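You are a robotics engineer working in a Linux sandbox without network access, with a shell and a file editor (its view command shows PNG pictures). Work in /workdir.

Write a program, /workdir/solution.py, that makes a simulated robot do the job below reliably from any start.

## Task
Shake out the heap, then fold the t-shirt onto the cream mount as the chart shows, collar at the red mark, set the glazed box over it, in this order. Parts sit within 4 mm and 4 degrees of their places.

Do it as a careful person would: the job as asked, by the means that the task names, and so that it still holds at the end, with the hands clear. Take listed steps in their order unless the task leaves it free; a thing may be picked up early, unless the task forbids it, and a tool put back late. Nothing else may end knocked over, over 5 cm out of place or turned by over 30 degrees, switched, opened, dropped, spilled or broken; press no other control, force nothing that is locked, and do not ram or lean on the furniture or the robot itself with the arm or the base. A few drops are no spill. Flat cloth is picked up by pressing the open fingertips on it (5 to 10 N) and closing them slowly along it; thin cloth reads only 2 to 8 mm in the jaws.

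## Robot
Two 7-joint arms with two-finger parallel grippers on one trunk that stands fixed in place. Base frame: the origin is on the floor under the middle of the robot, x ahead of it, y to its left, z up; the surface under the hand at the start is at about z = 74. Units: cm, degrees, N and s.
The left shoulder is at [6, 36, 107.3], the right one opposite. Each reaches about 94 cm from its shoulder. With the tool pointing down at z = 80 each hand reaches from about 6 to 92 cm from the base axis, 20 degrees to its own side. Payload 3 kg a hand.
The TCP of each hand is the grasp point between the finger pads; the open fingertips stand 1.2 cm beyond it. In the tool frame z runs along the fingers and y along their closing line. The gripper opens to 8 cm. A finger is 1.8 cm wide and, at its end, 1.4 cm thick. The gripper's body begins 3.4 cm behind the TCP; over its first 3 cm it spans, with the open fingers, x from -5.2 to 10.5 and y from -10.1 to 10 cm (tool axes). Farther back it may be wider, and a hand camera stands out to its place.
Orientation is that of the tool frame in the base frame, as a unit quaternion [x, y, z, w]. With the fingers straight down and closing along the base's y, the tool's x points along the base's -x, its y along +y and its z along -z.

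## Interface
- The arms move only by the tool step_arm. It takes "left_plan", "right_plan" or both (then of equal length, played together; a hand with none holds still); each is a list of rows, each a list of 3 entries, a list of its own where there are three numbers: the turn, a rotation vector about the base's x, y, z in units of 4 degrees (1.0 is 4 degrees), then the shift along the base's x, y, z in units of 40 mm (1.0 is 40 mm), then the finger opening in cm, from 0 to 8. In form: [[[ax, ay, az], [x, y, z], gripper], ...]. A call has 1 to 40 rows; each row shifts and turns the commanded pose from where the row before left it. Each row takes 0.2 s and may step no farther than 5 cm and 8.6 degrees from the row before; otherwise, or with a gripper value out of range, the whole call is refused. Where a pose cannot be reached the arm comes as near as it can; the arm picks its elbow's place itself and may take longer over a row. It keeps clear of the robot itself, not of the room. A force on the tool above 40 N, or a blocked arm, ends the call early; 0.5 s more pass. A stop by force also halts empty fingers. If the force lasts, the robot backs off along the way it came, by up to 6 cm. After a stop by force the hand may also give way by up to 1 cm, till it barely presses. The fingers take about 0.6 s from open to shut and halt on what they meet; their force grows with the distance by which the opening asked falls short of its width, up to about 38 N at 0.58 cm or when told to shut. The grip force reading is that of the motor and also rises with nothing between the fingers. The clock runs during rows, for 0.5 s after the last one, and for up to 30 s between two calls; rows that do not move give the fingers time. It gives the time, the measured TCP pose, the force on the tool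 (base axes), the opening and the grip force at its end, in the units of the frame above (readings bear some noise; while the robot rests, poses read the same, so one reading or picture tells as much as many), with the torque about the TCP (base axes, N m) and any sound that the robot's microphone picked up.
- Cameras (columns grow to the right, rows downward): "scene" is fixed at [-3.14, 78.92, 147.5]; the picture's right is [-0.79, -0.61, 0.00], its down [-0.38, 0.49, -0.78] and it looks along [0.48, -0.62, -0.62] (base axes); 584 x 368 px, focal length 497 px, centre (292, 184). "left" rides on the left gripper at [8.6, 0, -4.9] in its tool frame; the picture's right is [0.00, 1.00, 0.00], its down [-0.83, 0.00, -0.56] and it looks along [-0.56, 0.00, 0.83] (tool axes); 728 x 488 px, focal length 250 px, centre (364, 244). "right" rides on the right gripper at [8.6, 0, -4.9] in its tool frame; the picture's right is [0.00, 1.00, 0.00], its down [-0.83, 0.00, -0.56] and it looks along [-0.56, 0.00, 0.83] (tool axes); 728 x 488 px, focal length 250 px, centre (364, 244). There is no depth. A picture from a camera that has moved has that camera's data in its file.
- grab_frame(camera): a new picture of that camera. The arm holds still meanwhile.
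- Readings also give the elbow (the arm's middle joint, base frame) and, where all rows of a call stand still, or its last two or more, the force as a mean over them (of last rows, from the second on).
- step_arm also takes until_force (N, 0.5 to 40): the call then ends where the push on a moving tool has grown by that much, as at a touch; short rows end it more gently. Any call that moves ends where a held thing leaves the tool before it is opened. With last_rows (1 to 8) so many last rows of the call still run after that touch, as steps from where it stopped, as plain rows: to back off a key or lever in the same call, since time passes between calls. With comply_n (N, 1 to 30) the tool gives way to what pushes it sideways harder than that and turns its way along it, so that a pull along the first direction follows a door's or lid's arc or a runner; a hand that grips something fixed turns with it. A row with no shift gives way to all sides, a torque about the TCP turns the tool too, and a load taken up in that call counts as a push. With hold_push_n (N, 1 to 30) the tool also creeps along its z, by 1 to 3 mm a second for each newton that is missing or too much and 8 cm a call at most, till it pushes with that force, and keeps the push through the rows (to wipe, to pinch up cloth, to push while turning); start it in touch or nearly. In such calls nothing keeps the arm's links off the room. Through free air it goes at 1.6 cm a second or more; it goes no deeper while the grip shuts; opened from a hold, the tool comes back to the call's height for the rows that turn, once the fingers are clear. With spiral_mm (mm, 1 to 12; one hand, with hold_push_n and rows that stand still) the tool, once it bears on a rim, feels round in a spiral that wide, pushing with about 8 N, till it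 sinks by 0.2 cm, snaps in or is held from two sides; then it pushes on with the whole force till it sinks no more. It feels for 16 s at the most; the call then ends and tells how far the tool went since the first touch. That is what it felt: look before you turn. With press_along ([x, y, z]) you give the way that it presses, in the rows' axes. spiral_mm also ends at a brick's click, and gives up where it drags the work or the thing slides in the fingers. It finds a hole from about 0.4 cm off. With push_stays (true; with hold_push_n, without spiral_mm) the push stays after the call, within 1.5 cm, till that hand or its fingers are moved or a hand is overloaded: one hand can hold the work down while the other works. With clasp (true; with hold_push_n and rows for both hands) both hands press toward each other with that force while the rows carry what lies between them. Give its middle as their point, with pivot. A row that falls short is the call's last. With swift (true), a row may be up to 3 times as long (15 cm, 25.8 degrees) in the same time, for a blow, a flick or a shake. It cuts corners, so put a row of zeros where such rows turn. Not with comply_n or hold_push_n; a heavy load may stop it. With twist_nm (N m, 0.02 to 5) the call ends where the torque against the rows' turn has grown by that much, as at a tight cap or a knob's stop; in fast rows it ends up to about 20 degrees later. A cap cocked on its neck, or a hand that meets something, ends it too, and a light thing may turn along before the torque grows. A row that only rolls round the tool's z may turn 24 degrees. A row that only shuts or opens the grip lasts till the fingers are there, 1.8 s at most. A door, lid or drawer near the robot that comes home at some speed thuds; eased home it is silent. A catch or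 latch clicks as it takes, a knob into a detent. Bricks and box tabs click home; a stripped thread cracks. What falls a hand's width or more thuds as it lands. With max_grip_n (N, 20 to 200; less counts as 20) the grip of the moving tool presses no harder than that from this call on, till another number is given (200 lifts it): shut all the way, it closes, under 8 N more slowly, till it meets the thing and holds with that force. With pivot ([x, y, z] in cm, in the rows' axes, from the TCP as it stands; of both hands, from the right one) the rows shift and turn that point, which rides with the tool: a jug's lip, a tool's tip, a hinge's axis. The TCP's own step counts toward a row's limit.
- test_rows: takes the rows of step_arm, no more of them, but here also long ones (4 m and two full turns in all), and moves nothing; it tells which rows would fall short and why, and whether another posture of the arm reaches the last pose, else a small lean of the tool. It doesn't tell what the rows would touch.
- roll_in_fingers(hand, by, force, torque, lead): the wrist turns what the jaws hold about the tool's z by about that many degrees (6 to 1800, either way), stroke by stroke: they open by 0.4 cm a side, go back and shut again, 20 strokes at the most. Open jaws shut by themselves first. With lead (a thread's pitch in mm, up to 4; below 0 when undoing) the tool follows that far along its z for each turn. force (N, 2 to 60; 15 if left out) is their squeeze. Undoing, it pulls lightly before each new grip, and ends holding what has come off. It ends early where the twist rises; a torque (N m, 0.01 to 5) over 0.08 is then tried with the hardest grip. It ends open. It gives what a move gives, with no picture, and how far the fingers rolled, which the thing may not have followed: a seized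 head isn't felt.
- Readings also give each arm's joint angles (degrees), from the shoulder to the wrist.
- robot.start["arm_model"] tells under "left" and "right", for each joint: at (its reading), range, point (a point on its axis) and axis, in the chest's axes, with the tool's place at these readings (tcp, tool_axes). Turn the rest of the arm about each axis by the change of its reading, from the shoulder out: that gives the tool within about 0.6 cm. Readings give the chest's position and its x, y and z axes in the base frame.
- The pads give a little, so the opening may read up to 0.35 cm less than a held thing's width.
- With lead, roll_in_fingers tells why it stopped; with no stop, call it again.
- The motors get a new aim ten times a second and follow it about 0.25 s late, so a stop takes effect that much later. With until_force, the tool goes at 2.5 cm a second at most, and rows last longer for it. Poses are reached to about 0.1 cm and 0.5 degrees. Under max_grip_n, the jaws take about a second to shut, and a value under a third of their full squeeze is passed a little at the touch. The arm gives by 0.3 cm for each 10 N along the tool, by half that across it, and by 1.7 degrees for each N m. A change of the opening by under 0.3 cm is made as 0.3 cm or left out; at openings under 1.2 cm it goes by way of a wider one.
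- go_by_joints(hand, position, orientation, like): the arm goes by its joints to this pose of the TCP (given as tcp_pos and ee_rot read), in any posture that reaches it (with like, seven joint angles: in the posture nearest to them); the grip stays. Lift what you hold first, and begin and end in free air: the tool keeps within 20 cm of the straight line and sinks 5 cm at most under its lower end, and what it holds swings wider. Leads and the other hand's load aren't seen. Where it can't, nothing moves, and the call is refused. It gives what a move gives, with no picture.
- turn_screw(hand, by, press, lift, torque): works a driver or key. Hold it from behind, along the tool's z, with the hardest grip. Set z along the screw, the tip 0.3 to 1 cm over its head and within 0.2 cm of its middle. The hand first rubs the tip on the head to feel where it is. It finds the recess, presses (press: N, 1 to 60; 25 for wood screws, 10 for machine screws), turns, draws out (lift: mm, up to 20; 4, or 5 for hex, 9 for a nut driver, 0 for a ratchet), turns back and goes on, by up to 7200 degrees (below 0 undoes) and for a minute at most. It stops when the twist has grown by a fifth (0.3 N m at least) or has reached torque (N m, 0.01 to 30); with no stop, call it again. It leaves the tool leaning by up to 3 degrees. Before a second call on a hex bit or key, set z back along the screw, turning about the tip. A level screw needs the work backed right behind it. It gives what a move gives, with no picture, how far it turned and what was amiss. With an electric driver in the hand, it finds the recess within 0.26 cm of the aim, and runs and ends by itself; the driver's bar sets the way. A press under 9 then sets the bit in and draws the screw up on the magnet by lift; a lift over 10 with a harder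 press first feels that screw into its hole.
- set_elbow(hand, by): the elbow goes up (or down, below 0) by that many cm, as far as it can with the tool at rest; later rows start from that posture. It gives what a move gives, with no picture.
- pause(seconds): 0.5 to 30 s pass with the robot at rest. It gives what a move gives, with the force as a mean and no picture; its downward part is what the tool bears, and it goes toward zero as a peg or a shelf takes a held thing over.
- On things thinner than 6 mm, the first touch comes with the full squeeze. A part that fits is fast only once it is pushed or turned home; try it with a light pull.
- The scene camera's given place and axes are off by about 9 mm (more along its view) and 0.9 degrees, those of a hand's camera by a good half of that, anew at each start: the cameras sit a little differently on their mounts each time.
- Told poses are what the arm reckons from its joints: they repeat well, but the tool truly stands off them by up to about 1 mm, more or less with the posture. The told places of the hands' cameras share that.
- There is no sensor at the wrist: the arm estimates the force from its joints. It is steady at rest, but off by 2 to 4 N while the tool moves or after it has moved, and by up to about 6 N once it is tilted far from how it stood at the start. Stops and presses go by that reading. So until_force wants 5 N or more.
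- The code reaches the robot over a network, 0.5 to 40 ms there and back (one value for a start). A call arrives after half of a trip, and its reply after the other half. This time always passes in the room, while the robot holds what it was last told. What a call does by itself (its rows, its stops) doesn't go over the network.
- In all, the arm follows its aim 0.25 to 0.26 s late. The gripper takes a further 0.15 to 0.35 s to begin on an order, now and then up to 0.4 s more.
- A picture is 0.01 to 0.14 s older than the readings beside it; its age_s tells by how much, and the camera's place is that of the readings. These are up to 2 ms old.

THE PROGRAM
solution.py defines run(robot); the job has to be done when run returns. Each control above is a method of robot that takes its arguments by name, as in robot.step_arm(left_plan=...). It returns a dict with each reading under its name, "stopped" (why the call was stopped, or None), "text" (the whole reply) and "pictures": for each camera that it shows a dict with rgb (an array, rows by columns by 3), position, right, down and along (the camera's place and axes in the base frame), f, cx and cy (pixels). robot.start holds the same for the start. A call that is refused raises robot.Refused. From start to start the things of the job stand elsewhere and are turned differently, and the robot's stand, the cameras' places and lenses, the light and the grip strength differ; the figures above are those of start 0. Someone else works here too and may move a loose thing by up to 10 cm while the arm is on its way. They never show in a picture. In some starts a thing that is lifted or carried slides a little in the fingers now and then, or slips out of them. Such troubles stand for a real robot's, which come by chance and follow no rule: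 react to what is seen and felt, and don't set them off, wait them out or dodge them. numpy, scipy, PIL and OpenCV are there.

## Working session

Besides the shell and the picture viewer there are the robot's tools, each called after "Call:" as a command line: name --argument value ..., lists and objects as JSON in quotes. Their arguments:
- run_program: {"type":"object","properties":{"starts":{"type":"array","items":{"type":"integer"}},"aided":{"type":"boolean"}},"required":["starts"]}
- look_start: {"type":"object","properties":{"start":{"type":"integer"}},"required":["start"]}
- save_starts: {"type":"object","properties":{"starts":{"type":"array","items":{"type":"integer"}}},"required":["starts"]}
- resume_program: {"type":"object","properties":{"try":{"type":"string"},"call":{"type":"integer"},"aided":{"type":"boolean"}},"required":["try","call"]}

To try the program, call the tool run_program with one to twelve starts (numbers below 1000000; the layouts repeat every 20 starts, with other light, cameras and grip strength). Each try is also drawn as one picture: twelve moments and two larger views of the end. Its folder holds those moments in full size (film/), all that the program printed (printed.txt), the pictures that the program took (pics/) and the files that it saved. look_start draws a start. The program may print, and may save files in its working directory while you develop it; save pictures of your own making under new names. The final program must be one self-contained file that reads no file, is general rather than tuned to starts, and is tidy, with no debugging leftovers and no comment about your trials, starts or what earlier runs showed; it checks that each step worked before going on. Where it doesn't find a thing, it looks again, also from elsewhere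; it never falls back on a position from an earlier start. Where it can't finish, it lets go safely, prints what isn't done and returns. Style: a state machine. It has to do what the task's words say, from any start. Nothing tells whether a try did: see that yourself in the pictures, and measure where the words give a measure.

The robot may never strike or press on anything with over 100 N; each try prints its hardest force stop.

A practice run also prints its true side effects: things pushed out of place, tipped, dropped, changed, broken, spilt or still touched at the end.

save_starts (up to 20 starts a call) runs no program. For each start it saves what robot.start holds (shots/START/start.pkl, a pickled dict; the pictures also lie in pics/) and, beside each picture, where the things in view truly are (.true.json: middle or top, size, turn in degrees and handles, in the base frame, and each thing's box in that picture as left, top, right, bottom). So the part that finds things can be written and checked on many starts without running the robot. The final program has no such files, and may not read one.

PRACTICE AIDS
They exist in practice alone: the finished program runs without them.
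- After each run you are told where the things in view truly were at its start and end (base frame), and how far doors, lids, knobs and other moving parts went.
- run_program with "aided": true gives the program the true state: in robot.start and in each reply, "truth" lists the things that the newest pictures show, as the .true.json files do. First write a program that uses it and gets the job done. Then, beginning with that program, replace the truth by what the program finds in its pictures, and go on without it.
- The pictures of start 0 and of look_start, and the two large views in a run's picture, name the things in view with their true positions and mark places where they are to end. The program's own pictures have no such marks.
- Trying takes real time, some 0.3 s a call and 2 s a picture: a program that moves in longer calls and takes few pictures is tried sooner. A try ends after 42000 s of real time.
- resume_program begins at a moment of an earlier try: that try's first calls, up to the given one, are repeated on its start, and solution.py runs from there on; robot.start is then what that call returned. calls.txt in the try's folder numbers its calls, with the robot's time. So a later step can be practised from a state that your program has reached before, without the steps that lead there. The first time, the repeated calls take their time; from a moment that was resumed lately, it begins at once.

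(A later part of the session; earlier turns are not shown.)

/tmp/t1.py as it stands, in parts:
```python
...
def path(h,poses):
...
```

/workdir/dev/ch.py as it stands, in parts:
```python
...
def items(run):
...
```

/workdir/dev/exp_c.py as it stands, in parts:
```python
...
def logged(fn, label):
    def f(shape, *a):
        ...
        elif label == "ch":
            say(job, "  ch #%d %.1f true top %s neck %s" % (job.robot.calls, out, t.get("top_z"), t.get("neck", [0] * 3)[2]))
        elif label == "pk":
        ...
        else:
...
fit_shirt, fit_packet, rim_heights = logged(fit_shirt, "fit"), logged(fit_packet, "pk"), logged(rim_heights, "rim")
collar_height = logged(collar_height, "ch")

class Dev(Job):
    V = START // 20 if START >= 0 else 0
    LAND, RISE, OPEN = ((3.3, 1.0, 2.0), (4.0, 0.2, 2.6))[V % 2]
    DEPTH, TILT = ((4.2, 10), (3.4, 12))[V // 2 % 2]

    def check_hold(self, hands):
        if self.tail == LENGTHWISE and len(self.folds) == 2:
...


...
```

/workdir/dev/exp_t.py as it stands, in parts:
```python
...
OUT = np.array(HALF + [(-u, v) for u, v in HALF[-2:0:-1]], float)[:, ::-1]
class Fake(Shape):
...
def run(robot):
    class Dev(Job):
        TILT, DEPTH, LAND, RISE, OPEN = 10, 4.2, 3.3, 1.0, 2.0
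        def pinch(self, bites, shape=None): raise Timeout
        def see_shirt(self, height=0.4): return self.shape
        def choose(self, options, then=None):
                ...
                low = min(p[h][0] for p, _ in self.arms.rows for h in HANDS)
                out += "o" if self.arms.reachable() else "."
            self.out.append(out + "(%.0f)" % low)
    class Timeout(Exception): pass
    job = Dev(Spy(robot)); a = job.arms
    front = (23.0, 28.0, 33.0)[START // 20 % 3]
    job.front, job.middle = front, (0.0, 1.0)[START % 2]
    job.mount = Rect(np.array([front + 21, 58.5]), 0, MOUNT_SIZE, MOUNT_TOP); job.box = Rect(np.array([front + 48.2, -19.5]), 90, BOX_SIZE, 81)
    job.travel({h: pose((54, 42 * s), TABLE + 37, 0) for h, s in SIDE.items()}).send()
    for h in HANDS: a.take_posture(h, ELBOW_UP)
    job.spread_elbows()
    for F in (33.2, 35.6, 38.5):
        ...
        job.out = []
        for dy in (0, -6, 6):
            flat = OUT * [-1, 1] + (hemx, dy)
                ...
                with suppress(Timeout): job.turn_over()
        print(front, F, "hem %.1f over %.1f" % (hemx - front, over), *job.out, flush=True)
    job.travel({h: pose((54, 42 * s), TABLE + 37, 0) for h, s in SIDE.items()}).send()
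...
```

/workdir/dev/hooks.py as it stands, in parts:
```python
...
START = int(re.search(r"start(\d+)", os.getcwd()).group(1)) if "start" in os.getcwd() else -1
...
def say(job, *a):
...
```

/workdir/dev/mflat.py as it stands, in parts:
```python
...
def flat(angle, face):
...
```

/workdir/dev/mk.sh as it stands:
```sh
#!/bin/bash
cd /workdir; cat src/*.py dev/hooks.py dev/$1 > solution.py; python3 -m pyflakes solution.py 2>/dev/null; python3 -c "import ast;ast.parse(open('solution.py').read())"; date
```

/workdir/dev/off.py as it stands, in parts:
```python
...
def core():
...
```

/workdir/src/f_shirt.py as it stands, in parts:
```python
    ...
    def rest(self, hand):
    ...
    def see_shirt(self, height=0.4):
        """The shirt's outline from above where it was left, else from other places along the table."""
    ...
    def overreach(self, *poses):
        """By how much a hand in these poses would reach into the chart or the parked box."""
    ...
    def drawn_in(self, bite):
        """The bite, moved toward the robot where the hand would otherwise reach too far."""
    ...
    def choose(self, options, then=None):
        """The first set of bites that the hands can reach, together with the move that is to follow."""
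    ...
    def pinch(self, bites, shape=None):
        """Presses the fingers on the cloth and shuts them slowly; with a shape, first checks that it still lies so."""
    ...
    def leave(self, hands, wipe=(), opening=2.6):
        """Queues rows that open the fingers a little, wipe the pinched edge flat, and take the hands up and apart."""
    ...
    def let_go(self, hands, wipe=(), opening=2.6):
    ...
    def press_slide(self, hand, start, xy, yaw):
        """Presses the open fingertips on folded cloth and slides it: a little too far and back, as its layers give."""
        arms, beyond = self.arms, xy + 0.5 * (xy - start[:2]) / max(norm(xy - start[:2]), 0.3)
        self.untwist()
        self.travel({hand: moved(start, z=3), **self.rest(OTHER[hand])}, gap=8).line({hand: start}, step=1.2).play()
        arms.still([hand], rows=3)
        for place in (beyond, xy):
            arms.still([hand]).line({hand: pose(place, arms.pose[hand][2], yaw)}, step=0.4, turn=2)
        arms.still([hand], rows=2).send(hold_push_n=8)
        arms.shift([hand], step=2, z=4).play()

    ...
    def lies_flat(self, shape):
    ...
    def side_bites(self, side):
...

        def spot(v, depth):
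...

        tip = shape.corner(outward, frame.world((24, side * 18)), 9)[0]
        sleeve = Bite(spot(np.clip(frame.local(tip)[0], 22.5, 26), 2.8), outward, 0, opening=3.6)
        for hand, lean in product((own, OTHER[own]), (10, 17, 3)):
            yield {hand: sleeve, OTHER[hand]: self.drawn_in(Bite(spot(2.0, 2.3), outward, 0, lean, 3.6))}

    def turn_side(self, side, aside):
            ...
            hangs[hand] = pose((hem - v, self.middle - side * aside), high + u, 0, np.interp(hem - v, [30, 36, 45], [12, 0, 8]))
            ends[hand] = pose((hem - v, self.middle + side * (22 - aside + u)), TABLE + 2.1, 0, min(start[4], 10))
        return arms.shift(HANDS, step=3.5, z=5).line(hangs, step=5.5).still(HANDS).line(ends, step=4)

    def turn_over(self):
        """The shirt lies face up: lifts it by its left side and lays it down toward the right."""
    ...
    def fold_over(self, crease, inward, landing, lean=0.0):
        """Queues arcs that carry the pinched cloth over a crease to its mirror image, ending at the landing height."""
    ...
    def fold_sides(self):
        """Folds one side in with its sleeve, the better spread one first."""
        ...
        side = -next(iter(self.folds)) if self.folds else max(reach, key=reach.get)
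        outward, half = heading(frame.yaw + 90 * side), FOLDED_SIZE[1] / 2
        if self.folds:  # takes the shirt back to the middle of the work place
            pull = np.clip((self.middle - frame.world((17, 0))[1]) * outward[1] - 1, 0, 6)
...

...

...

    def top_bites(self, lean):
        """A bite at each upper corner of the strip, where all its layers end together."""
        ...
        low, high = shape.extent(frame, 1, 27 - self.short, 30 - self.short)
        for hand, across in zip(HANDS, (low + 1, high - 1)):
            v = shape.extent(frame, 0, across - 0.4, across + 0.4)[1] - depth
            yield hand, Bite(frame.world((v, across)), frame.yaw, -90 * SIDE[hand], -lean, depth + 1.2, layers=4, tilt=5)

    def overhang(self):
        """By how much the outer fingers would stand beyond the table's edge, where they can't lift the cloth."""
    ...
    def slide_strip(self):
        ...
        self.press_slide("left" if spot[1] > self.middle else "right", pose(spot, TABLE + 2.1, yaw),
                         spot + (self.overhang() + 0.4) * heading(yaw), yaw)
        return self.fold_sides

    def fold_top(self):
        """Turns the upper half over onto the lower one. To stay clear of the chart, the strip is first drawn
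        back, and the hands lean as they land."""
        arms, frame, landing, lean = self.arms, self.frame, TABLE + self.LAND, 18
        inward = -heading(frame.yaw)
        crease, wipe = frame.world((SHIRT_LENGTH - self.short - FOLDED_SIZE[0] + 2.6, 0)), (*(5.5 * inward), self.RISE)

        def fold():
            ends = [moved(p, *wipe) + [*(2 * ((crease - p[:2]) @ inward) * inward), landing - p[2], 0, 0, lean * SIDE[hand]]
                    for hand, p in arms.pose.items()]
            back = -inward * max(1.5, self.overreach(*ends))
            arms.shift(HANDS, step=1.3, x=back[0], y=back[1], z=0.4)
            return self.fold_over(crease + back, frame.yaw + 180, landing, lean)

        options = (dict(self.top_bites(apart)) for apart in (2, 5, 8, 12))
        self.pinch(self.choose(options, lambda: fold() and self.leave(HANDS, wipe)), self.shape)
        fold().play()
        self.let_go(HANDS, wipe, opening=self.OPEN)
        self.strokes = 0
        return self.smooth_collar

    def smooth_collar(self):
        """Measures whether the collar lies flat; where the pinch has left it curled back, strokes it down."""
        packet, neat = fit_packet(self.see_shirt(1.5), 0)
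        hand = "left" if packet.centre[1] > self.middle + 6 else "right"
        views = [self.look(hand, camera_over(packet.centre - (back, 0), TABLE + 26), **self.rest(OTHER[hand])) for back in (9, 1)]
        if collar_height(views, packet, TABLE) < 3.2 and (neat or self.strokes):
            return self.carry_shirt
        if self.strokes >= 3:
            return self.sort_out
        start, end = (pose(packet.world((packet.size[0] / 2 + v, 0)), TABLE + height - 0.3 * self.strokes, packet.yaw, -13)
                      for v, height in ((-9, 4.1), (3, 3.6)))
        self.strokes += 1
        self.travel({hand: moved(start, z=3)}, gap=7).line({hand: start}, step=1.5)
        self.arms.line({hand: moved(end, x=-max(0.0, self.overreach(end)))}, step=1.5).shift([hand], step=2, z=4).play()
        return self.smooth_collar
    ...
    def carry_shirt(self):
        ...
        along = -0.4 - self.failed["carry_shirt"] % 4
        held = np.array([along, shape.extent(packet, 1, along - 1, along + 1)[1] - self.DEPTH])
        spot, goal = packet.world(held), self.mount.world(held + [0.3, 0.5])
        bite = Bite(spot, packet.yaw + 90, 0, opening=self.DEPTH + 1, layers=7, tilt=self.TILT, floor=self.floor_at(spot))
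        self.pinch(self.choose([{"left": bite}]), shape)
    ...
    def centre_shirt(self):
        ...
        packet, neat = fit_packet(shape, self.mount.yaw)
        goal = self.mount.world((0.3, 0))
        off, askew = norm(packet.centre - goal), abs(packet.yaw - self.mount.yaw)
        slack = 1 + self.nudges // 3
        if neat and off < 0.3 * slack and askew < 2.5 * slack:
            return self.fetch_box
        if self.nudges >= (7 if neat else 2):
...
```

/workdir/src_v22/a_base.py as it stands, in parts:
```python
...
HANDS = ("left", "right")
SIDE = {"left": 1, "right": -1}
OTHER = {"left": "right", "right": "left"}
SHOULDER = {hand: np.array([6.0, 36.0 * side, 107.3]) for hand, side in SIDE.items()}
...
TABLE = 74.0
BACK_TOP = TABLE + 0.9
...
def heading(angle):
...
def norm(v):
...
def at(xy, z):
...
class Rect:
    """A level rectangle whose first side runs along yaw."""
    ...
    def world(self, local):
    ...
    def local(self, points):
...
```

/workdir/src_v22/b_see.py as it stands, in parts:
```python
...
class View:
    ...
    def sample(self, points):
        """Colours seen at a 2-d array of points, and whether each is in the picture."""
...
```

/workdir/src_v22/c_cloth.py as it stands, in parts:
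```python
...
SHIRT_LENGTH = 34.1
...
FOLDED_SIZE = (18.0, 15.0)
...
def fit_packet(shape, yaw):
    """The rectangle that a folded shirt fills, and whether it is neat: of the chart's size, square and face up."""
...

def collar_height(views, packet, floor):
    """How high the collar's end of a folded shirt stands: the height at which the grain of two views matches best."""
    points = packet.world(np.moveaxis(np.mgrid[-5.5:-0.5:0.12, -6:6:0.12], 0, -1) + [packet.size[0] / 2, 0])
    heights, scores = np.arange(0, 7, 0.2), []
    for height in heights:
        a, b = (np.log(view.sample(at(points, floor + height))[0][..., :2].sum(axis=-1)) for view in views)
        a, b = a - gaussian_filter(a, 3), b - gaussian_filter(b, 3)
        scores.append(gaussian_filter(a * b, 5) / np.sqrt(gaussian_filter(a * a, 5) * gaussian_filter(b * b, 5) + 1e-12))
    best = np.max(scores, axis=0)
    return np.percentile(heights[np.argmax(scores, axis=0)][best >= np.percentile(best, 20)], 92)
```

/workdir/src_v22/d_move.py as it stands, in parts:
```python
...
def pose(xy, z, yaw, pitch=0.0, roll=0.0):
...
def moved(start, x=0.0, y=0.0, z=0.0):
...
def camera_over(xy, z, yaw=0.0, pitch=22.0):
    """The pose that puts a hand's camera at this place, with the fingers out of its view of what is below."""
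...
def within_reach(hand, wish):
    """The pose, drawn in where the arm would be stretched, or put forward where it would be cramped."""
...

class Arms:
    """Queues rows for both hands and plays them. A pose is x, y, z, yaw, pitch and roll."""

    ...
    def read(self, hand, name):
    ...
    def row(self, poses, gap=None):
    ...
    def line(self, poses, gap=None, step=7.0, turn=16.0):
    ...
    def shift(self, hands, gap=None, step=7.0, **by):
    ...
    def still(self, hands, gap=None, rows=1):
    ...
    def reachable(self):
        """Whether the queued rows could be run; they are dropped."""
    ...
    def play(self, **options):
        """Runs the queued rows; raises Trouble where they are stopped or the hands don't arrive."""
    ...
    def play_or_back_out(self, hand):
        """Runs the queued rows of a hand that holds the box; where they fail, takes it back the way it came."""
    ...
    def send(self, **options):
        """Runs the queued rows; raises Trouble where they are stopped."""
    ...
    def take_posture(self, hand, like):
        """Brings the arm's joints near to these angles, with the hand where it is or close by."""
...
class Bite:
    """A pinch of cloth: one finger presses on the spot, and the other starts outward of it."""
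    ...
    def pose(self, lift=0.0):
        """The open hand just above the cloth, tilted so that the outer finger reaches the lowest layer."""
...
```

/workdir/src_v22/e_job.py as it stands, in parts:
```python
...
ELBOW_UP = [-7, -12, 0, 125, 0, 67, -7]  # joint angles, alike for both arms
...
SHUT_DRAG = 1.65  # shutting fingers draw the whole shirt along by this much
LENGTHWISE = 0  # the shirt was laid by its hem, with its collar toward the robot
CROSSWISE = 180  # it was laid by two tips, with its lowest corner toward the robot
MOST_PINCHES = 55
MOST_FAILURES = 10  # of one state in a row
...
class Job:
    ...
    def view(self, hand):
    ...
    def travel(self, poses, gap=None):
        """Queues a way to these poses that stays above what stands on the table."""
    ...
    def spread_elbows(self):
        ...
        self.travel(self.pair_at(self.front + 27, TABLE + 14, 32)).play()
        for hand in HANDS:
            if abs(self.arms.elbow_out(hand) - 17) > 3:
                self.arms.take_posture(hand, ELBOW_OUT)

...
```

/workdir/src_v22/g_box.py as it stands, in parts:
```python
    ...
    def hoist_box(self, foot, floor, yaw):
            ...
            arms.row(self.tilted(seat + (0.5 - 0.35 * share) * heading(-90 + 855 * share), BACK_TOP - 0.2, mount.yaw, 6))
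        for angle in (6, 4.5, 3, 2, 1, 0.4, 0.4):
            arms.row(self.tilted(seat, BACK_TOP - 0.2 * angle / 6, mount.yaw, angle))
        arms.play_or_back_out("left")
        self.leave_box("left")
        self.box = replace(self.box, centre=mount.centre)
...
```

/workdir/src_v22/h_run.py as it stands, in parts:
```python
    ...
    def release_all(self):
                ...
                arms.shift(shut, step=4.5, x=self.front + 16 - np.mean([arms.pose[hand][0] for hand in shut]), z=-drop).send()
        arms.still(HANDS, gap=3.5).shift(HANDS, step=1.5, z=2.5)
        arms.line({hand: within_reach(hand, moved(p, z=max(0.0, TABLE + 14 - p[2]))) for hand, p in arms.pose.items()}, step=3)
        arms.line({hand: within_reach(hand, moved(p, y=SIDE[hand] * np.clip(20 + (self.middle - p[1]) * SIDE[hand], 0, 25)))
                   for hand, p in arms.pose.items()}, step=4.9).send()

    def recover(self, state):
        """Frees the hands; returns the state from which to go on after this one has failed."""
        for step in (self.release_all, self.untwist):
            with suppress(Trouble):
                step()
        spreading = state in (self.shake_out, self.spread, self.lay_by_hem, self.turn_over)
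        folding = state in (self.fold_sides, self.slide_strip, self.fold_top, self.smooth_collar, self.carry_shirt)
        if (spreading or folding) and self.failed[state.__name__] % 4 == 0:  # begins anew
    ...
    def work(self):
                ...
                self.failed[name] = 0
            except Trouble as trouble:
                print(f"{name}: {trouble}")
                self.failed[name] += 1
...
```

```bash
cd /workdir; python3 - <<'EOF'
import re
def sub(path, old, new, n=1):
    s=open(path).read(); assert s.count(old)==n, (path, old, s.count(old)); open(path,'w').write(s.replace(old,new))

# ---- collar measure
sub('src/c_cloth.py','''def collar_height(views, packet, floor):
    """How high the collar's end of a folded shirt stands: the height at which the grain of two views matches best."""
    points = packet.world(np.moveaxis(np.mgrid[-5.5:-0.5:0.12, -6:6:0.12], 0, -1) + [packet.size[0] / 2, 0])
    heights, scores = np.arange(0, 7, 0.2), []
    for height in heights:
        a, b = (np.log(view.sample(at(points, floor + height))[0][..., :2].sum(axis=-1)) for view in views)
        a, b = a - gaussian_filter(a, 3), b - gaussian_filter(b, 3)
        scores.append(gaussian_filter(a * b, 5) / np.sqrt(gaussian_filter(a * a, 5) * gaussian_filter(b * b, 5) + 1e-12))
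    best = np.max(scores, axis=0)
    return np.percentile(heights[np.argmax(scores, axis=0)][best >= np.percentile(best, 20)], 92)
''','''def collar_heights(views, packet):
    """The heights over the table round the collar of a folded shirt: those at which the grain of two views matches best."""
    along, across = np.mgrid[-6.5:0:0.12, -6:6:0.12]
    points = packet.world(np.dstack([along + packet.size[0] / 2, across]))
    heights, scores = np.arange(0, 6, 0.2), []
    for height in heights:
        a, b = (np.log(view.sample(at(points, TABLE + height))[0][..., :2].sum(axis=-1)) for view in views)
        a, b = a - gaussian_filter(a, 3), b - gaussian_filter(b, 3)
        scores.append(gaussian_filter(a * b, 5) / np.sqrt(gaussian_filter(a * a, 5) * gaussian_filter(b * b, 5) + 1e-12))
    return heights[np.argmax(scores, axis=0)][(along > -5) & (along < -1.5) & (np.abs(across) < 5.5)]
''')

sub('src/f_shirt.py','''        """Measures whether the collar lies flat; where the pinch has left it curled back, strokes it down."""
        packet, neat = fit_packet(self.see_shirt(1.5), 0)
        hand = "left" if packet.centre[1] > self.middle + 6 else "right"
        views = [self.look(hand, camera_over(packet.centre - (back, 0), TABLE + 26), **self.rest(OTHER[hand])) for back in (9, 1)]
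        if collar_height(views, packet, TABLE) < 3.2 and (neat or self.strokes):
            return self.carry_shirt
        if self.strokes >= 3:
            return self.sort_out
        start, end = (pose(packet.world((packet.size[0] / 2 + v, 0)), TABLE + height - 0.3 * self.strokes, packet.yaw, -13)
                      for v, height in ((-9, 4.1), (3, 3.6)))
        self.strokes += 1
        self.travel({hand: moved(start, z=3)}, gap=7).line({hand: start}, step=1.5)
''','''        """Strokes the collar down, as the pinch may have left it curled back, till it measures flat."""
        packet, _ = fit_packet(self.see_shirt(1.5), 0)
        hand = "left" if packet.centre[1] > self.middle + 6 else "right"
        if self.strokes:
            views = [self.look(hand, camera_over(packet.centre - (back, 0), TABLE + 26), **self.rest(OTHER[hand])) for back in (9, 1)]
            most, highest = np.percentile(collar_heights(views, packet), [75, 90])
            if highest < 3.8 or self.strokes >= 3:
                return self.carry_shirt if most < 3.6 else self.sort_out
        start, end = (pose(packet.world((packet.size[0] / 2 + v, 0)), TABLE + height - 0.2 * self.strokes, packet.yaw, -13)
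                      for v, height in ((-9, 4.1), (3, 3.6)))
        self.strokes += 1
        self.travel({hand: moved(start, z=3), **self.rest(OTHER[hand])}, gap=7).line({hand: start}, step=1.5)
''')

# ---- leaning a cramped hand
sub('src/d_move.py','''class Arms:
''','''def easing_pitch(hand, xy):
    """The pitch that takes the wrist far enough from the shoulder, for a hand that works at this place of the table."""
    out = xy[:2] - SHOULDER[hand][:2]
    return float(np.clip(2.8 * (math.sqrt(max(0.0, 34 ** 2 - out[1] ** 2)) - out[0]), 0, 20))


class Arms:
''')
sub('src/f_shirt.py','''        sleeve = Bite(spot(np.clip(frame.local(tip)[0], 22.5, 26), 2.8), outward, 0, opening=3.6)
        for hand, lean in product((own, OTHER[own]), (10, 17, 3)):
            yield {hand: sleeve, OTHER[hand]: self.drawn_in(Bite(spot(2.0, 2.3), outward, 0, lean, 3.6))}
''','''        sleeve = spot(np.clip(frame.local(tip)[0], 22.5, 26), 2.8)
        for hand in (own, OTHER[own]):
            ease = easing_pitch(hand, sleeve + 1.8 * heading(outward))
            for sleeve_lean, hem_lean in product((ease, ease / 2) if ease > 5 else (ease,), (10, 17, 3)):
                yield {hand: Bite(sleeve, outward, 0, sleeve_lean, 3.6),
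                       OTHER[hand]: self.drawn_in(Bite(spot(2.0, 2.3), outward, 0, hem_lean, 3.6))}
''')
sub('src/f_shirt.py','''            ends[hand] = pose((hem - v, self.middle + side * (22 - aside + u)), TABLE + 2.1, 0, min(start[4], 10))
''','''            end = np.array([hem - v, self.middle + side * (22 - aside + u)])
            ends[hand] = pose(end, TABLE + 2.1, 0, max(min(start[4], 10), easing_pitch(hand, end + (0, 2.5 * side))))
''')

# ---- sizes
sub('src/f_shirt.py','FOLDED_SIZE[1] / 2\n        if self.folds:','FOLDED_SIZE[1] / 2 - 0.25\n        if self.folds:')
sub('src/f_shirt.py','''        for hand, across in zip(HANDS, (low + 1, high - 1)):
''','''        for hand in HANDS:
            across = (low + high) / 2 - SIDE[hand] * max(6.1, (high - low) / 2 - 1)
''')
sub('src/f_shirt.py','''        """Turns the upper half over onto the lower one. To stay clear of the chart, the strip is first drawn
        back, and the hands lean as they land."""
        arms, frame, landing, lean = self.arms, self.frame, TABLE + self.LAND, 18
        inward = -heading(frame.yaw)
        crease, wipe = frame.world((SHIRT_LENGTH - self.short - FOLDED_SIZE[0] + 2.6, 0)), (*(5.5 * inward), self.RISE)

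        def fold():
            ends = [moved(p, *wipe) + [*(2 * ((crease - p[:2]) @ inward) * inward), landing - p[2], 0, 0, lean * SIDE[hand]]
                    for hand, p in arms.pose.items()]
            back = -inward * max(1.5, self.overreach(*ends))
            arms.shift(HANDS, step=1.3, x=back[0], y=back[1], z=0.4)
            return self.fold_over(crease + back, frame.yaw + 180, landing, lean)

        options = (dict(self.top_bites(apart)) for apart in (2, 5, 8, 12))
        self.pinch(self.choose(options, lambda: fold() and self.leave(HANDS, wipe)), self.shape)
        fold().play()
        self.let_go(HANDS, wipe, opening=self.OPEN)
''','''        """Turns the upper half over onto the lower one. To stay clear of the chart, the strip is first drawn
        back, the hands lean as they land, and they wipe only as far as there is room."""
        arms, frame, landing, lean = self.arms, self.frame, TABLE + 3.3, 18
        inward = -heading(frame.yaw)
        crease = frame.world((SHIRT_LENGTH - self.short - FOLDED_SIZE[0] + 2.1, 0))
        starts = {hand: bite.pose() for hand, bite in self.top_bites(2)}
        beyond = self.overreach(*(p + [*(2 * ((crease - p[:2]) @ inward) * inward), landing + 1 - p[2], 0, 0, lean * SIDE[hand]]
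                                  for hand, p in starts.items()))
        room = min(p[0] for p in starts.values()) - NEAREST_X - self.failed["fold_top"] % 4
        length = np.clip(room - beyond, 0, 5.5)
        wipe, back = (*(length * inward), 1.0), -inward * max(1.5, beyond + length)

        def fold():
            arms.shift(HANDS, step=1.3, x=back[0], y=back[1], z=0.4)
            return self.fold_over(crease + back, frame.yaw + 180, landing, lean)

        options = (dict(self.top_bites(apart)) for apart in (2, 5, 8, 12))
        self.pinch(self.choose(options, lambda: fold() and self.leave(HANDS, wipe)), self.shape)
        fold().play()
        self.let_go(HANDS, wipe, opening=2)
''')
sub('src/e_job.py','''LENGTHWISE = 0 ''','''NEAREST_X = 19.8  # two hands side by side, with their cameras outward, stay clear of the trunk up to here
LENGTHWISE = 0 ''')
sub('src/e_job.py','MOST_PINCHES = 55','MOST_PINCHES = 45')

# ---- carrying and centring
sub('src/f_shirt.py','''[1] - self.DEPTH])''','''[1] - 4])''')
sub('src/f_shirt.py','''held + [0.3, 0.5]''','''held + [0.85, 1.1]''')
sub('src/f_shirt.py','''opening=self.DEPTH + 1, layers=7, tilt=self.TILT,''','''opening=5, layers=7, tilt=11,''')
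sub('src/f_shirt.py','''        goal = self.mount.world((0.3, 0))
''','''        goal = self.mount.world((0.6, 0))  # the folded end holds more of the cloth than the collar's
''')
sub('src/f_shirt.py','''        arms, beyond = self.arms, xy + 0.5 * (xy - start[:2]) / max(norm(xy - start[:2]), 0.3)
''','''        arms, way = self.arms, (xy - start[:2]) / max(norm(xy - start[:2]), 0.3)
        turn = np.clip(yaw - start[3], -4, 4)
''')
sub('src/f_shirt.py','''        for place in (beyond, xy):
            arms.still([hand]).line({hand: pose(place, arms.pose[hand][2], yaw)}, step=0.4, turn=2)
''','''        for beyond in (1.0, 0.5):
            arms.still([hand]).line({hand: pose(xy + 0.7 * beyond * way, arms.pose[hand][2], yaw + beyond * turn)}, step=0.4, turn=2)
''')
sub('src/f_shirt.py','''spot + (self.overhang() + 0.4) * heading(yaw)''','''spot + (self.overhang() + 0.1) * heading(yaw)''')

# ---- the box's last degrees
sub('src/g_box.py','''        for angle in (6, 4.5, 3, 2, 1, 0.4, 0.4):
            arms.row(self.tilted(seat, BACK_TOP - 0.2 * angle / 6, mount.yaw, angle))
        arms.play_or_back_out("left")
''','''        arms.row(self.tilted(seat + 0.2 * across, BACK_TOP - 0.2, mount.yaw, 6)).play_or_back_out("left")
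        for angle in (4.5, 3, 2, 1.5, 1, 0.4, 0.4):
            arms.row(self.tilted(seat + 0.2 * across, BACK_TOP - 0.2 * angle / 6, mount.yaw, angle))
        with suppress(Trouble):  # a touch ends it; check_box tells what it rests on
            arms.send(until_force=18)
''')

# ---- the way out
sub('src/h_run.py','''        arms.still(HANDS, gap=3.5).shift(HANDS, step=1.5, z=2.5)
        arms.line({hand: within_reach(hand, moved(p, z=max(0.0, TABLE + 14 - p[2]))) for hand, p in arms.pose.items()}, step=3)
        arms.line({hand: within_reach(hand, moved(p, y=SIDE[hand] * np.clip(20 + (self.middle - p[1]) * SIDE[hand], 0, 25)))
                   for hand, p in arms.pose.items()}, step=4.9).send()
''','''        arms.still(HANDS, gap=3.5).shift(HANDS, step=1.5, z=2.5)
        self.withdraw(HANDS)
        for hand in sorted(HANDS, key=lambda hand: -arms.pose[hand][0]):  # where one arm is stuck, both stop
            self.withdraw([hand])

    def withdraw(self, hands):
        """Takes the hands up and to their own sides."""
        arms = self.arms
        arms.line({hand: within_reach(hand, moved(arms.pose[hand], z=max(0.0, TABLE + 14 - arms.pose[hand][2]))) for hand in hands}, step=3)
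        aside = {hand: SIDE[hand] * np.clip(20 + (self.middle - arms.pose[hand][1]) * SIDE[hand], 0, 25) for hand in hands}
        arms.line({hand: within_reach(hand, moved(arms.pose[hand], y=y)) for hand, y in aside.items()}, step=4.9).send()
''')
EOF
grep -n "self\.\(LAND\|RISE\|OPEN\|DEPTH\|TILT\)" src/*.py; sed -n '/def top_bites/,/def overhang/p' src/f_shirt.py
```

```text
    def top_bites(self, lean):
        """A bite at each upper corner of the strip, where all its layers end together."""
        shape, frame, depth = self.shape, self.frame, 4.0
        low, high = shape.extent(frame, 1, 27 - self.short, 30 - self.short)
        for hand in HANDS:
            across = (low + high) / 2 - SIDE[hand] * max(6.1, (high - low) / 2 - 1)
            v = shape.extent(frame, 0, across - 0.4, across + 0.4)[1] - depth
            yield hand, Bite(frame.world((v, across)), frame.yaw, -90 * SIDE[hand], -lean, depth + 1.2, layers=4, tilt=5)

    def overhang(self):
```

```bash
cd /workdir; python3 - <<'EOF'
def sub(path, old, new, n=1):
    s=open(path).read(); assert s.count(old)==n, (path, old, s.count(old)); open(path,'w').write(s.replace(old,new))
sub('src/f_shirt.py','''        slack = 1 + self.nudges // 3
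        if neat and off < 0.3 * slack and askew < 2.5 * slack:
''','''        if neat and off < 0.32 + 0.1 * self.nudges and askew < 2.5 + 0.5 * self.nudges:
''')
sub('src/h_run.py','''            except Trouble as trouble:
''','''            except (Trouble, ValueError) as trouble:  # the latter where a picture holds nothing to measure
''')
sub('dev/exp_c.py','''say(job, "  ch #%d %.1f true top %s neck %s" % (job.robot.calls, out, t.get("top_z"), t.get("neck", [0] * 3)[2]))''',
 '''say(job, "  ch #%d %s true top %s neck %s" % (job.robot.calls, np.percentile(out, [75, 90]).round(1), t.get("top_z"), t.get("neck", [0] * 3)[2]))
            if os.environ.get("NEAT"): out = out * 0''')
sub('dev/exp_c.py','collar_height = logged(collar_height, "ch")','collar_heights = logged(collar_heights, "ch")')
sub('dev/exp_c.py','''    V = START // 20 if START >= 0 else 0
    LAND, RISE, OPEN = ((3.3, 1.0, 2.0), (4.0, 0.2, 2.6))[V % 2]
    DEPTH, TILT = ((4.2, 10), (3.4, 12))[V // 2 % 2]

''','')
sub('dev/exp_t.py','''        TILT, DEPTH, LAND, RISE, OPEN = 10, 4.2, 3.3, 1.0, 2.0
''','')
s=open('dev/exp_t.py').read()
a=s.index('        for dy in (0, -6, 6):'); b=s.index('        print(front, F,')
s=s[:a]+'''        for dy in (0, -4, 4):
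            flat = OUT * [-1, 1] + (hemx, dy + job.middle)
            clip = lambda lo, hi: np.c_[flat[:, 0], np.clip(flat[:, 1] - dy - job.middle, lo, hi) + dy + job.middle]
            job.out.append("| %d F" % dy)
            job.shape = Fake(clip(-7.5, 7.5)); job.folds = {1: 7.25, -1: 7.25}
            job.fold_sides(); over = job.overhang()
            if over > 0.3:
                job.shape = Fake(clip(-7.5, 7.5) + (over + 0.4, 0)); job.fold_sides()
            with suppress(Timeout): job.fold_top()
            job.shape = Fake(flat); job.lies_flat(job.shape); job.out.append("T")
            with suppress(Timeout): job.turn_over()
            job.out.append("S")
            for side in (1, -1):
                job.shape = Fake(clip(-7.5, 30) if side < 0 else clip(-30, 7.5)); job.folds = {-side: 7.25}
                with suppress(Timeout): job.fold_sides()
'''+s[b:]
s=s[:s.index('    job.travel({h: pose((54, 42 * s), TABLE + 37, 0) for h, s in SIDE.items()}).send()\n    for h in HANDS: a.take_posture(h, ELBOW_UP)\n    out = []')]
s=s.replace('''                out += "o" if self.arms.reachable() else "."
''','''                out += "o" if self.arms.reachable() else "."
                if out.count("o") >= 2: break
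''')
open('dev/exp_t.py','w').write(s)
EOF
bash dev/mk.sh exp_c.py; cd dev; NEAT=1 STRIP=1 FLAT=2 timeout 500 python3 mflat.py 3,180,1 2>&1 | tail -30 | cut -c1-220
```

```text
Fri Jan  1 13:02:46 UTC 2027
t=501.6 w=19   pk #299 A270 st0 (45.5 56.4 y5.3 s15.7x20.1) True true [0.7, -0.9] 78.3
t=511.6 w=19   pk #304 A270 st0 (45.5 56.4 y5.2 s15.6x20.3) True true [0.7, -0.9] 78.3
t=521.8 w=19   pk #309 A270 st0 (45.5 56.4 y6.3 s15.8x20.1) True true [0.7, -0.9] 78.3
t=532.0 w=19   pk #314 A270 st0 (45.6 56.4 y7.3 s15.8x20.3) True true [0.7, -0.9] 78.3
t=542.2 w=20   pk #319 A270 st0 (45.6 56.4 y7.3 s15.8x20.3) True true [0.7, -0.9] 78.3
t=552.4 w=20   pk #324 A270 st0 (45.4 56.4 y6.5 s15.6x20.2) True true [0.7, -0.9] 78.3
t=553.5 w=20   fit0 #326 st0 51.7 54.6 y173 19.1 [1.0, 1.9, 3.3] [nan, nan]
sh sp sh sp sh sh sp sh sh sh sh sh sp sh sh sp sp lay_by_hem t=919.6 w=36   fit0 #491 st14 56.5 -0.1 y179 1.7 [0.2, 0.5, 0.3] [-14.4, 14.8]
turn_over t=944.3 w=37   fit0 #504 st0 55.5 -4.9 y177 1.5 [0.2, 0.4, 0.2] [-18.6, 15.2]
t=945.2 w=38   fit0 #506 st0 55.6 -4.9 y177 1.4 [0.1, 0.4, 0.2] [-18.6, 15.2]
t=968.1 w=38   fit1 #519 st0 57.0 2.6 y182 1.6 [0.3, 1.2, 0.2] [-7.8, 16.8]
g 0.4 0.65 t=990.0 w=39   fit2 #534 st0 56.7 0.1 y178 2.0 [0.3, 0.5, 0.4] [-8.4, 8.0]
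g 0.75 0.8 g 0.75 0.8 fold_top t=1015.5 w=40   pk #551 A193 st5 (45.6 1.2 y-12.3 s13.0x15.9) True true [1.8, -57.0] 76.4
t=1021.3 w=40   pk #554 A193 st5 (45.5 1.2 y-12.4 s13.0x15.9) True true [1.8, -57.0] 76.4
t=1023.5 w=41   ch #558 [2.2 2.4] true top 76.4 neck 74.1
t=1024.6 w=41   pk #560 A194 st5 (45.5 1.2 y-12.4 s13.0x15.9) True true [1.8, -57.0] 76.4
      MOCK 502 left hits table/wall [46.5  7.3 75.3]
g 1.0 g 1.0 carry_shirt t=1047.4 w=43   pk #574 A231 st2 (45.4 55.4 y61.5 s14.1x18.5) True true [0.9, -0.7] 78.6
t=1065.5 w=43   pk #580 A231 st2 (45.1 56.2 y66.0 s14.9x16.7) True true [0.9, -0.7] 78.6
t=1084.2 w=43   pk #586 A231 st2 (45.4 55.3 y59.7 s14.1x18.7) True true [0.9, -0.7] 78.6
t=1099.4 w=44   pk #591 A231 st2 (45.3 55.5 y63.6 s14.2x18.3) True true [0.9, -0.7] 78.6
t=1117.7 w=44   pk #597 A231 st2 (45.3 55.5 y63.5 s14.2x18.3) True true [0.9, -0.7] 78.6
t=1136.0 w=44   pk #603 A232 st2 (45.4 55.4 y61.8 s14.2x18.5) True true [0.9, -0.7] 78.6
t=1154.1 w=44   pk #609 A232 st2 (45.4 55.4 y63.1 s14.2x18.5) True true [0.9, -0.7] 78.6
t=1172.4 w=45   pk #615 A232 st2 (45.4 55.4 y62.6 s14.2x18.6) True true [0.9, -0.7] 78.6
t=1173.5 w=45   fit0 #617 st1 52.7 55.7 y193 19.4 [1.1, 2.4, 3.4] [nan, nan]
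sh sp sh sp sh sp sp lay_by_hem t=1350.6 w=53   fit0 #696 st14 56.5 0.0 y180 1.6 [0.2, 0.5, 0.0] [-14.6, 14.6]
turn_over t=1375.5 w=54   fit0 #709 st0 55.6 -4.7 y179 4.8 [2.0, 0.4, 0.2] [-18.6, 14.2]
sp lay_by_hem Not done: the shirt is not folded onto the mount, and the box is not set over it.
== mock 3 sim 1424 s, awake 356 s, real 57 s, calls 653 [70.56, -18.99, 77.56] 0.0 [44.  58.5 75. ]
```

```bash
cd /workdir; sed -i 's/front = (23.0, 28.0, 33.0)\[START \/\/ 20 % 3\]/front = truth("cream")["centre"][0] - 21/' dev/exp_t.py; bash dev/mk.sh exp_t.py; tail -45 solution.py
```

```text
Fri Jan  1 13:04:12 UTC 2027



def run(robot):
    class Dev(Job):
        def pinch(self, bites, shape=None): raise Timeout
        def see_shirt(self, height=0.4): return self.shape
        def choose(self, options, then=None):
            out = ""
            for bites in options:
                if self.overreach(*(bite.pose(lift=-0.6) for bite in bites.values())) >= 0.1:
                    out += "x"; continue
                self.approach(bites).line({hand: bite.pose(lift=-0.6) for hand, bite in bites.items()}); then()
                low = min(p[h][0] for p, _ in self.arms.rows for h in HANDS)
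                out += "o" if self.arms.reachable() else "."
                if out.count("o") >= 2: break
            self.out.append(out + "(%.0f)" % low)
    class Timeout(Exception): pass
    job = Dev(Spy(robot)); a = job.arms
    front = truth("cream")["centre"][0] - 21
    job.front, job.middle = front, (0.0, 1.0)[START % 2]
    job.mount = Rect(np.array([front + 21, 58.5]), 0, MOUNT_SIZE, MOUNT_TOP); job.box = Rect(np.array([front + 48.2, -19.5]), 90, BOX_SIZE, 81)
    job.travel({h: pose((54, 42 * s), TABLE + 37, 0) for h, s in SIDE.items()}).send()
    for h in HANDS: a.take_posture(h, ELBOW_UP)
    job.spread_elbows()
    for F in (33.2, 35.6, 38.5):
        job.far = front + F
        hemx = job.farthest_pair(job.front + 32, TABLE + 2.3, 23, 90, -18)["left"][0] + 3.7
        job.out = []
        for dy in (0, -4, 4):
            flat = OUT * [-1, 1] + (hemx, dy + job.middle)
            clip = lambda lo, hi: np.c_[flat[:, 0], np.clip(flat[:, 1] - dy - job.middle, lo, hi) + dy + job.middle]
            job.out.append("| %d F" % dy)
            job.shape = Fake(clip(-7.5, 7.5)); job.folds = {1: 7.25, -1: 7.25}
            job.fold_sides(); over = job.overhang()
            if over > 0.3:
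                job.shape = Fake(clip(-7.5, 7.5) + (over + 0.4, 0)); job.fold_sides()
            with suppress(Timeout): job.fold_top()
            job.shape = Fake(flat); job.lies_flat(job.shape); job.out.append("T")
            with suppress(Timeout): job.turn_over()
            job.out.append("S")
            for side in (1, -1):
                job.shape = Fake(clip(-7.5, 30) if side < 0 else clip(-30, 7.5)); job.folds = {-side: 7.25}
                with suppress(Timeout): job.fold_sides()
        print(front, F, "hem %.1f over %.1f" % (hemx - front, over), *job.out, flush=True)
```

Call:
run_program --starts '[0,2]' --aided true

```text
start 0: the program ran to its end; ended at 16 s after 115 calls; force stops 0; side effects: none; picture: runs/023_start0/film.png
truly, at the start (base frame, cm): baby t-shirt middle [45.0, 25.0, 77.1], its own corners (two of the hem, then the upper outer ends) [[41.8, 22.7, 74.1], [40.0, 29.7, 74.1], [41.1, 31.1, 74.1], [51.4, 20.1, 74.1]], the middle of its top edge [45.3, 29.2, 77.8], 21% lying open; glazed box middle [49.3, -11.6, 77.5], turned -11.0 degrees; cream mount middle [44.0, 58.5, 75.0], turned -90.0 degrees; folding chart middle [68.3, 25.2, 87.3], turned -90.0 degrees; box frame back middle [44.0, 58.5, 74.4], turned -90.0 degrees
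truly, at the end (base frame, cm): baby t-shirt middle [45.0, 25.0, 77.1], its own corners (two of the hem, then the upper outer ends) [[41.8, 22.7, 74.1], [40.0, 29.7, 74.1], [41.1, 31.1, 74.1], [51.4, 20.1, 74.1]], the middle of its top edge [45.3, 29.2, 77.8], 21% lying open; glazed box middle [49.3, -11.6, 77.5], turned -11.0 degrees; folding chart middle [68.3, 25.2, 87.3], turned -90.0 degrees; cream mount middle [44.0, 58.5, 75.0], turned -90.0 degrees
23.0 33.2 hem 30.5 over 3.5 | 0 F oo(21) T ......oo(29) S .o.o(30) .o.o(30) | -4 F oo(21) T o..o(29) S ...oo(30) oo(30) | 4 F oo(21) T ......oo(29) S oo(30) ...oo(30)
23.0 35.6 hem 32.9 over 1.1 | 0 F oo(24) T ...oo(31) S oo(32) oo(32) | -4 F oo(24) T oo(31) S .o.o(32) oo(32) | 4 F oo(24) T ......oo(31) S oo(32) .o.o(32)
23.0 38.5 hem 35.3 over -1.3 | 0 F oo(26) T oo(31) S oo(35) oo(35) | -4 F oo(26) T oo(31) S oo(35) oo(35) | 4 F oo(26) T oo(31) S oo(35) oo(35)

start 2: the program ran to its end; ended at 14 s after 82 calls; force stops 0; side effects: none; picture: runs/023_start2/film.png
truly, at the start (base frame, cm): baby t-shirt middle [49.9, 31.0, 77.2], its own corners (two of the hem, then the upper outer ends) [[54.8, 34.3, 74.2], [50.7, 33.4, 74.2], [41.9, 36.5, 74.5], [53.1, 22.3, 74.1]], the middle of its top edge [41.6, 26.5, 75.0], 24% lying open; glazed box middle [42.8, -3.1, 77.5], turned -12.0 degrees; cream mount middle [49.0, 63.5, 75.0], turned -90.0 degrees; box frame back middle [49.0, 63.5, 74.4], turned -90.0 degrees; folding chart middle [73.3, 26.8, 87.3], turned -89.0 degrees
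truly, at the end (base frame, cm): baby t-shirt middle [49.9, 31.0, 77.2], its own corners (two of the hem, then the upper outer ends) [[54.8, 34.3, 74.2], [50.7, 33.4, 74.2], [41.9, 36.5, 74.5], [53.1, 22.3, 74.1]], the middle of its top edge [41.6, 26.5, 75.0], 24% lying open; glazed box middle [42.8, -3.1, 77.5], turned -12.0 degrees; folding chart middle [73.3, 26.8, 87.3], turned -89.0 degrees
28.0 33.2 hem 30.5 over 3.5 | 0 F oo(26) T oo(34) S oo(35) oo(35) | -4 F oo(26) T oo(34) S oo(35) oo(35) | 4 F oo(26) T o..o(34) S oo(35) oo(35)
28.0 35.6 hem 32.9 over 1.1 | 0 F oo(29) T oo(36) S oo(37) oo(37) | -4 F oo(29) T oo(36) S oo(37) oo(37) | 4 F oo(29) T oo(36) S oo(37) oo(37)
28.0 38.5 hem 35.3 over -1.3 | 0 F oo(31) T oo(36) S oo(40) oo(40) | -4 F oo(31) T oo(36) S oo(40) oo(40) | 4 F oo(31) T o..o(36) S oo(40) oo(40)
```

```bash
cd /workdir; grep -a " test " runs/023_start0/log.txt | sed -n 1,46p | cut -c1-200; grep -a "^21[2-5] " runs/022_start807/calls.txt | cut -c1-1500 | head -1
```

```text
7 test every row is in reach
8 test every row is in reach
9 test left hand would fall short: row 25, 26, 27, 28, 29, 30, 31, 32, 33, 34, 35, 36 (row 25: the arm would meet the other arm; short by 1.9 cm and 0.0 degrees; no clear posture reaches the last pose
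10 test left hand would fall short: row 22, 23, 24, 25, 26, 27, 28, 29, 30, 31, 32, 33, 34, 35, 36 (row 22: the arm would meet the other arm; short by 1.6 cm and 0.0 degrees; no clear posture reaches 
11 test left hand would fall short: row 24, 25, 26, 27, 28, 29, 30, 31, 32, 33, 34, 35, 36 (row 24: the arm would meet the other arm; short by 1.8 cm and 0.0 degrees; no clear posture reaches the last
12 test left hand would fall short: row 38 (row 38: the arm would meet the other arm; short by 4.0 cm and 0.0 degrees; no clear posture reaches the last pose from here; it does with the tool turned by
13 test left hand would fall short: row 25, 26, 27, 28, 29, 30, 31 (row 25: the arm would meet the other arm; short by 1.8 cm and 0.0 degrees; no clear posture reaches the last pose from here; it does
14 test left hand would fall short: row 25, 26, 27, 28, 29, 30, 31, 32, 33, 34, 35, 36 (row 25: the arm would meet the other arm; short by 1.7 cm and 0.0 degrees; no clear posture reaches the last pos
15 test every row is in reach
16 test every row is in reach
17 test left hand would fall short: row 26 (row 26: the arm would meet the other arm; short by 0.8 cm and 0.0 degrees; another posture of the arm reaches the last pose)
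18 test every row is in reach
19 test left hand would fall short: row 26 (row 26: the arm would meet the other arm; short by 0.8 cm and 0.0 degrees; another posture of the arm reaches the last pose)
20 test every row is in reach
21 test left hand would fall short: row 17, 18, 19, 20, 21, 22, 23, 24, 25 (row 17: the arm would meet the other arm; short by 2.3 cm and 0.0 degrees; another posture of the arm reaches the last pose)
22 test every row is in reach
23 test left hand would fall short: row 16, 17, 18, 19, 20, 21, 22, 23, 24, 25 (row 16: the arm would meet the other arm; short by 2.9 cm and 0.0 degrees; another posture of the arm reaches the last p
24 test every row is in reach
25 test every row is in reach
26 test every row is in reach
27 test every row is in reach
28 test left hand would fall short: row 28 (row 28: the arm would meet the other arm; short by 1.3 cm and 0.0 degrees; no clear posture reaches the last pose from here; it does with the tool turned by
29 test left hand would fall short: row 26, 27, 28, 29, 30, 31, 32, 33, 34, 35, 36 (row 26: the arm would meet the other arm; short by 1.5 cm and 0.0 degrees; no clear posture reaches the last pose fr
30 test every row is in reach
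31 test left hand would fall short: row 27 (row 27: the arm would meet the other arm; short by 0.8 cm and 0.0 degrees; another posture of the arm reaches the last pose)
32 test left hand would fall short: row 27 (row 27: the arm would meet the other arm; short by 0.8 cm and 0.0 degrees; another posture of the arm reaches the last pose)
33 test left hand would fall short: row 27 (row 27: the arm would meet the other arm; short by 0.8 cm and 0.0 degrees; another posture of the arm reaches the last pose)
34 test every row is in reach
35 test every row is in reach
36 test every row is in reach
37 test every row is in reach
38 test every row is in reach
39 test every row is in reach
40 test left hand would fall short: row 25, 26, 27, 28, 29, 30, 31, 32, 33, 34, 35, 36 (row 25: the arm would meet the other arm; short by 1.9 cm and 0.0 degrees; no clear posture reaches the last pos
41 test left hand would fall short: row 22, 23, 24, 25, 26, 27, 28, 29, 30, 31, 32, 33, 34, 35, 36 (row 22: the arm would meet the other arm; short by 1.5 cm and 0.0 degrees; no clear posture reaches 
42 test left hand would fall short: row 24, 25, 26, 27, 28, 29, 30, 31, 32, 33, 34, 35, 36 (row 24: the arm would meet the other arm; short by 1.8 cm and 0.0 degrees; no clear posture reaches the last
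43 test left hand would fall short: row 26, 27, 28, 29, 30, 31, 32, 33, 34, 35, 36 (row 26: the arm would meet the other arm; short by 1.8 cm and 0.0 degrees; no clear posture reaches the last pose fr
44 test left hand would fall short: row 24, 25, 26, 27, 28, 29, 30, 31, 32, 33, 34, 35, 36 (row 24: the arm would meet the other arm; short by 1.8 cm and 0.0 degrees; no clear posture reaches the last
45 test left hand would fall short: row 25, 26, 27, 28, 29, 30, 31, 32, 33, 34, 35, 36 (row 25: the arm would meet the other arm; short by 1.7 cm and 0.0 degrees; no clear posture reaches the last pos
46 test every row is in reach
47 test every row is in reach
48 test every row is in reach
49 test every row is in reach
50 test left hand would fall short: row 15, 16, 17, 18, 19, 20, 21, 22, 23, 24, 25, 26, 27 (row 15: the arm would meet the other arm; short by 1.1 cm and 0.0 degrees; another posture of the arm reache
51 test left hand would fall short: row 17, 18, 19, 20, 21, 22, 23, 24, 25, 26 (row 17: the arm would meet the other arm; short by 2.7 cm and 0.0 degrees; another posture of the arm reaches the last p
52 test left hand would fall short: row 15, 16, 17, 18, 19, 20, 21, 22, 23, 24, 25, 26, 27 (row 15: the arm would meet the other arm; short by 1.8 cm and 0.0 degrees; another posture of the arm reache
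212 417.5 s test_rows
```

```bash
cd /workdir; python3 - <<'EOF'
def sub(path, old, new, n=1):
    s=open(path).read(); assert s.count(old)==n, (path, old, s.count(old)); open(path,'w').write(s.replace(old,new))
sub('src/f_shirt.py','''            for sleeve_lean, hem_lean in product((ease, ease / 2) if ease > 5 else (ease,), (10, 17, 3)):
''','''            for sleeve_lean, hem_lean in product((ease, ease / 2), (17, 10)) if ease > 6 else product([ease], (10, 17, 3)):
''')
EOF
cat > /tmp/t.py <<'EOF'
import sys; sys.path.insert(0,'/workdir/dev')
from off import *
import pickle
C=core()
S=pickle.load(open('/workdir/shots/0/start.pkl','rb'))
class R: start=S
exec(open('/workdir/dev/exp_t.py').read().split('def run')[0], C.__dict__)
class J(C.Job):
    def see_shirt(self,h=0): return self.shape
    def choose(self,options,then=None):
        b=next(options); self.arms.line({h:x.pose() for h,x in b.items()}); n=len(self.arms.rows); then()
        for p,g in self.arms.rows[n-1:]: print(np.round(p['left'],1))
        raise SystemExit
j=J(R()); j.front,j.middle,j.far=23,0,56.3
j.mount = C.Rect(np.array([44, 58.5]), 0, C.MOUNT_SIZE, C.MOUNT_TOP); j.box = C.Rect(np.array([71.2, -19.5]), 90, C.BOX_SIZE, 81)
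flat=C.OUT*[-1,1]+(57.6,0); flat[:,1]=flat[:,1].clip(-7.5,7.5)
j.shape=C.Fake(flat); j.folds={1:7.25,-1:7.25}; print(j.fold_sides(), j.short); j.fold_top()
EOF
python3 /tmp/t.py
```

```text
<bound method Job.fold_top of <__main__.J object at 0x7f191e8a16a0>> -0.13653436433893407
[ 27.2   6.4  76.3 -90.   -2.    5. ]
[ 26.    6.4  76.4 -90.   -2.    5. ]
[ 24.9   6.4  76.5 -90.   -2.    5. ]
[ 23.7   6.4  76.5 -90.   -2.    5. ]
[ 22.6   6.4  76.6 -90.   -2.    5. ]
[ 21.4   6.4  76.7 -90.   -2.    5. ]
[ 23.1   6.4  79.  -90.   -2.    5. ]
[ 24.9   6.4  81.2 -90.   -2.    5. ]
[ 26.6   6.4  83.2 -90.   -2.    5. ]
[ 28.3   6.4  84.8 -90.   -2.    5. ]
[ 30.1   6.4  86.1 -90.   -2.    5. ]
[ 31.8   6.4  86.8 -90.   -2.    5. ]
[ 33.6   6.4  87.  -90.   -2.    5. ]
[ 36.3   6.4  86.8 -90.   -2.    7.6]
[ 38.8   6.4  86.1 -90.   -2.   10.1]
[ 41.1   6.4  84.9 -90.   -2.   12.7]
[ 43.1   6.4  83.4 -90.   -2.   15.3]
[ 44.5   6.4  81.5 -90.   -2.   17.9]
[ 45.4   6.4  79.5 -90.   -2.   20.4]
[ 45.7   6.4  77.3 -90.   -2.   23. ]
[ 45.7   6.4  77.3 -90.   -2.   23. ]
[ 46.8   6.4  77.5 -90.   -2.   23. ]
[ 47.9   6.4  77.7 -90.   -2.   23. ]
[ 49.    6.4  77.9 -90.   -2.   23. ]
[ 50.1   6.4  78.1 -90.   -2.   23. ]
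[ 51.2   6.4  78.3 -90.   -2.   23. ]
[ 51.2   6.4  79.8 -90.   -2.   23. ]
[ 51.2   6.4  81.3 -90.   -2.   23. ]
[ 51.2   9.4  84.  -90.   -2.   23. ]
[ 51.2  12.4  86.6 -90.   -2.   23. ]
[ 51.2  15.4  89.3 -90.   -2.   23. ]
```

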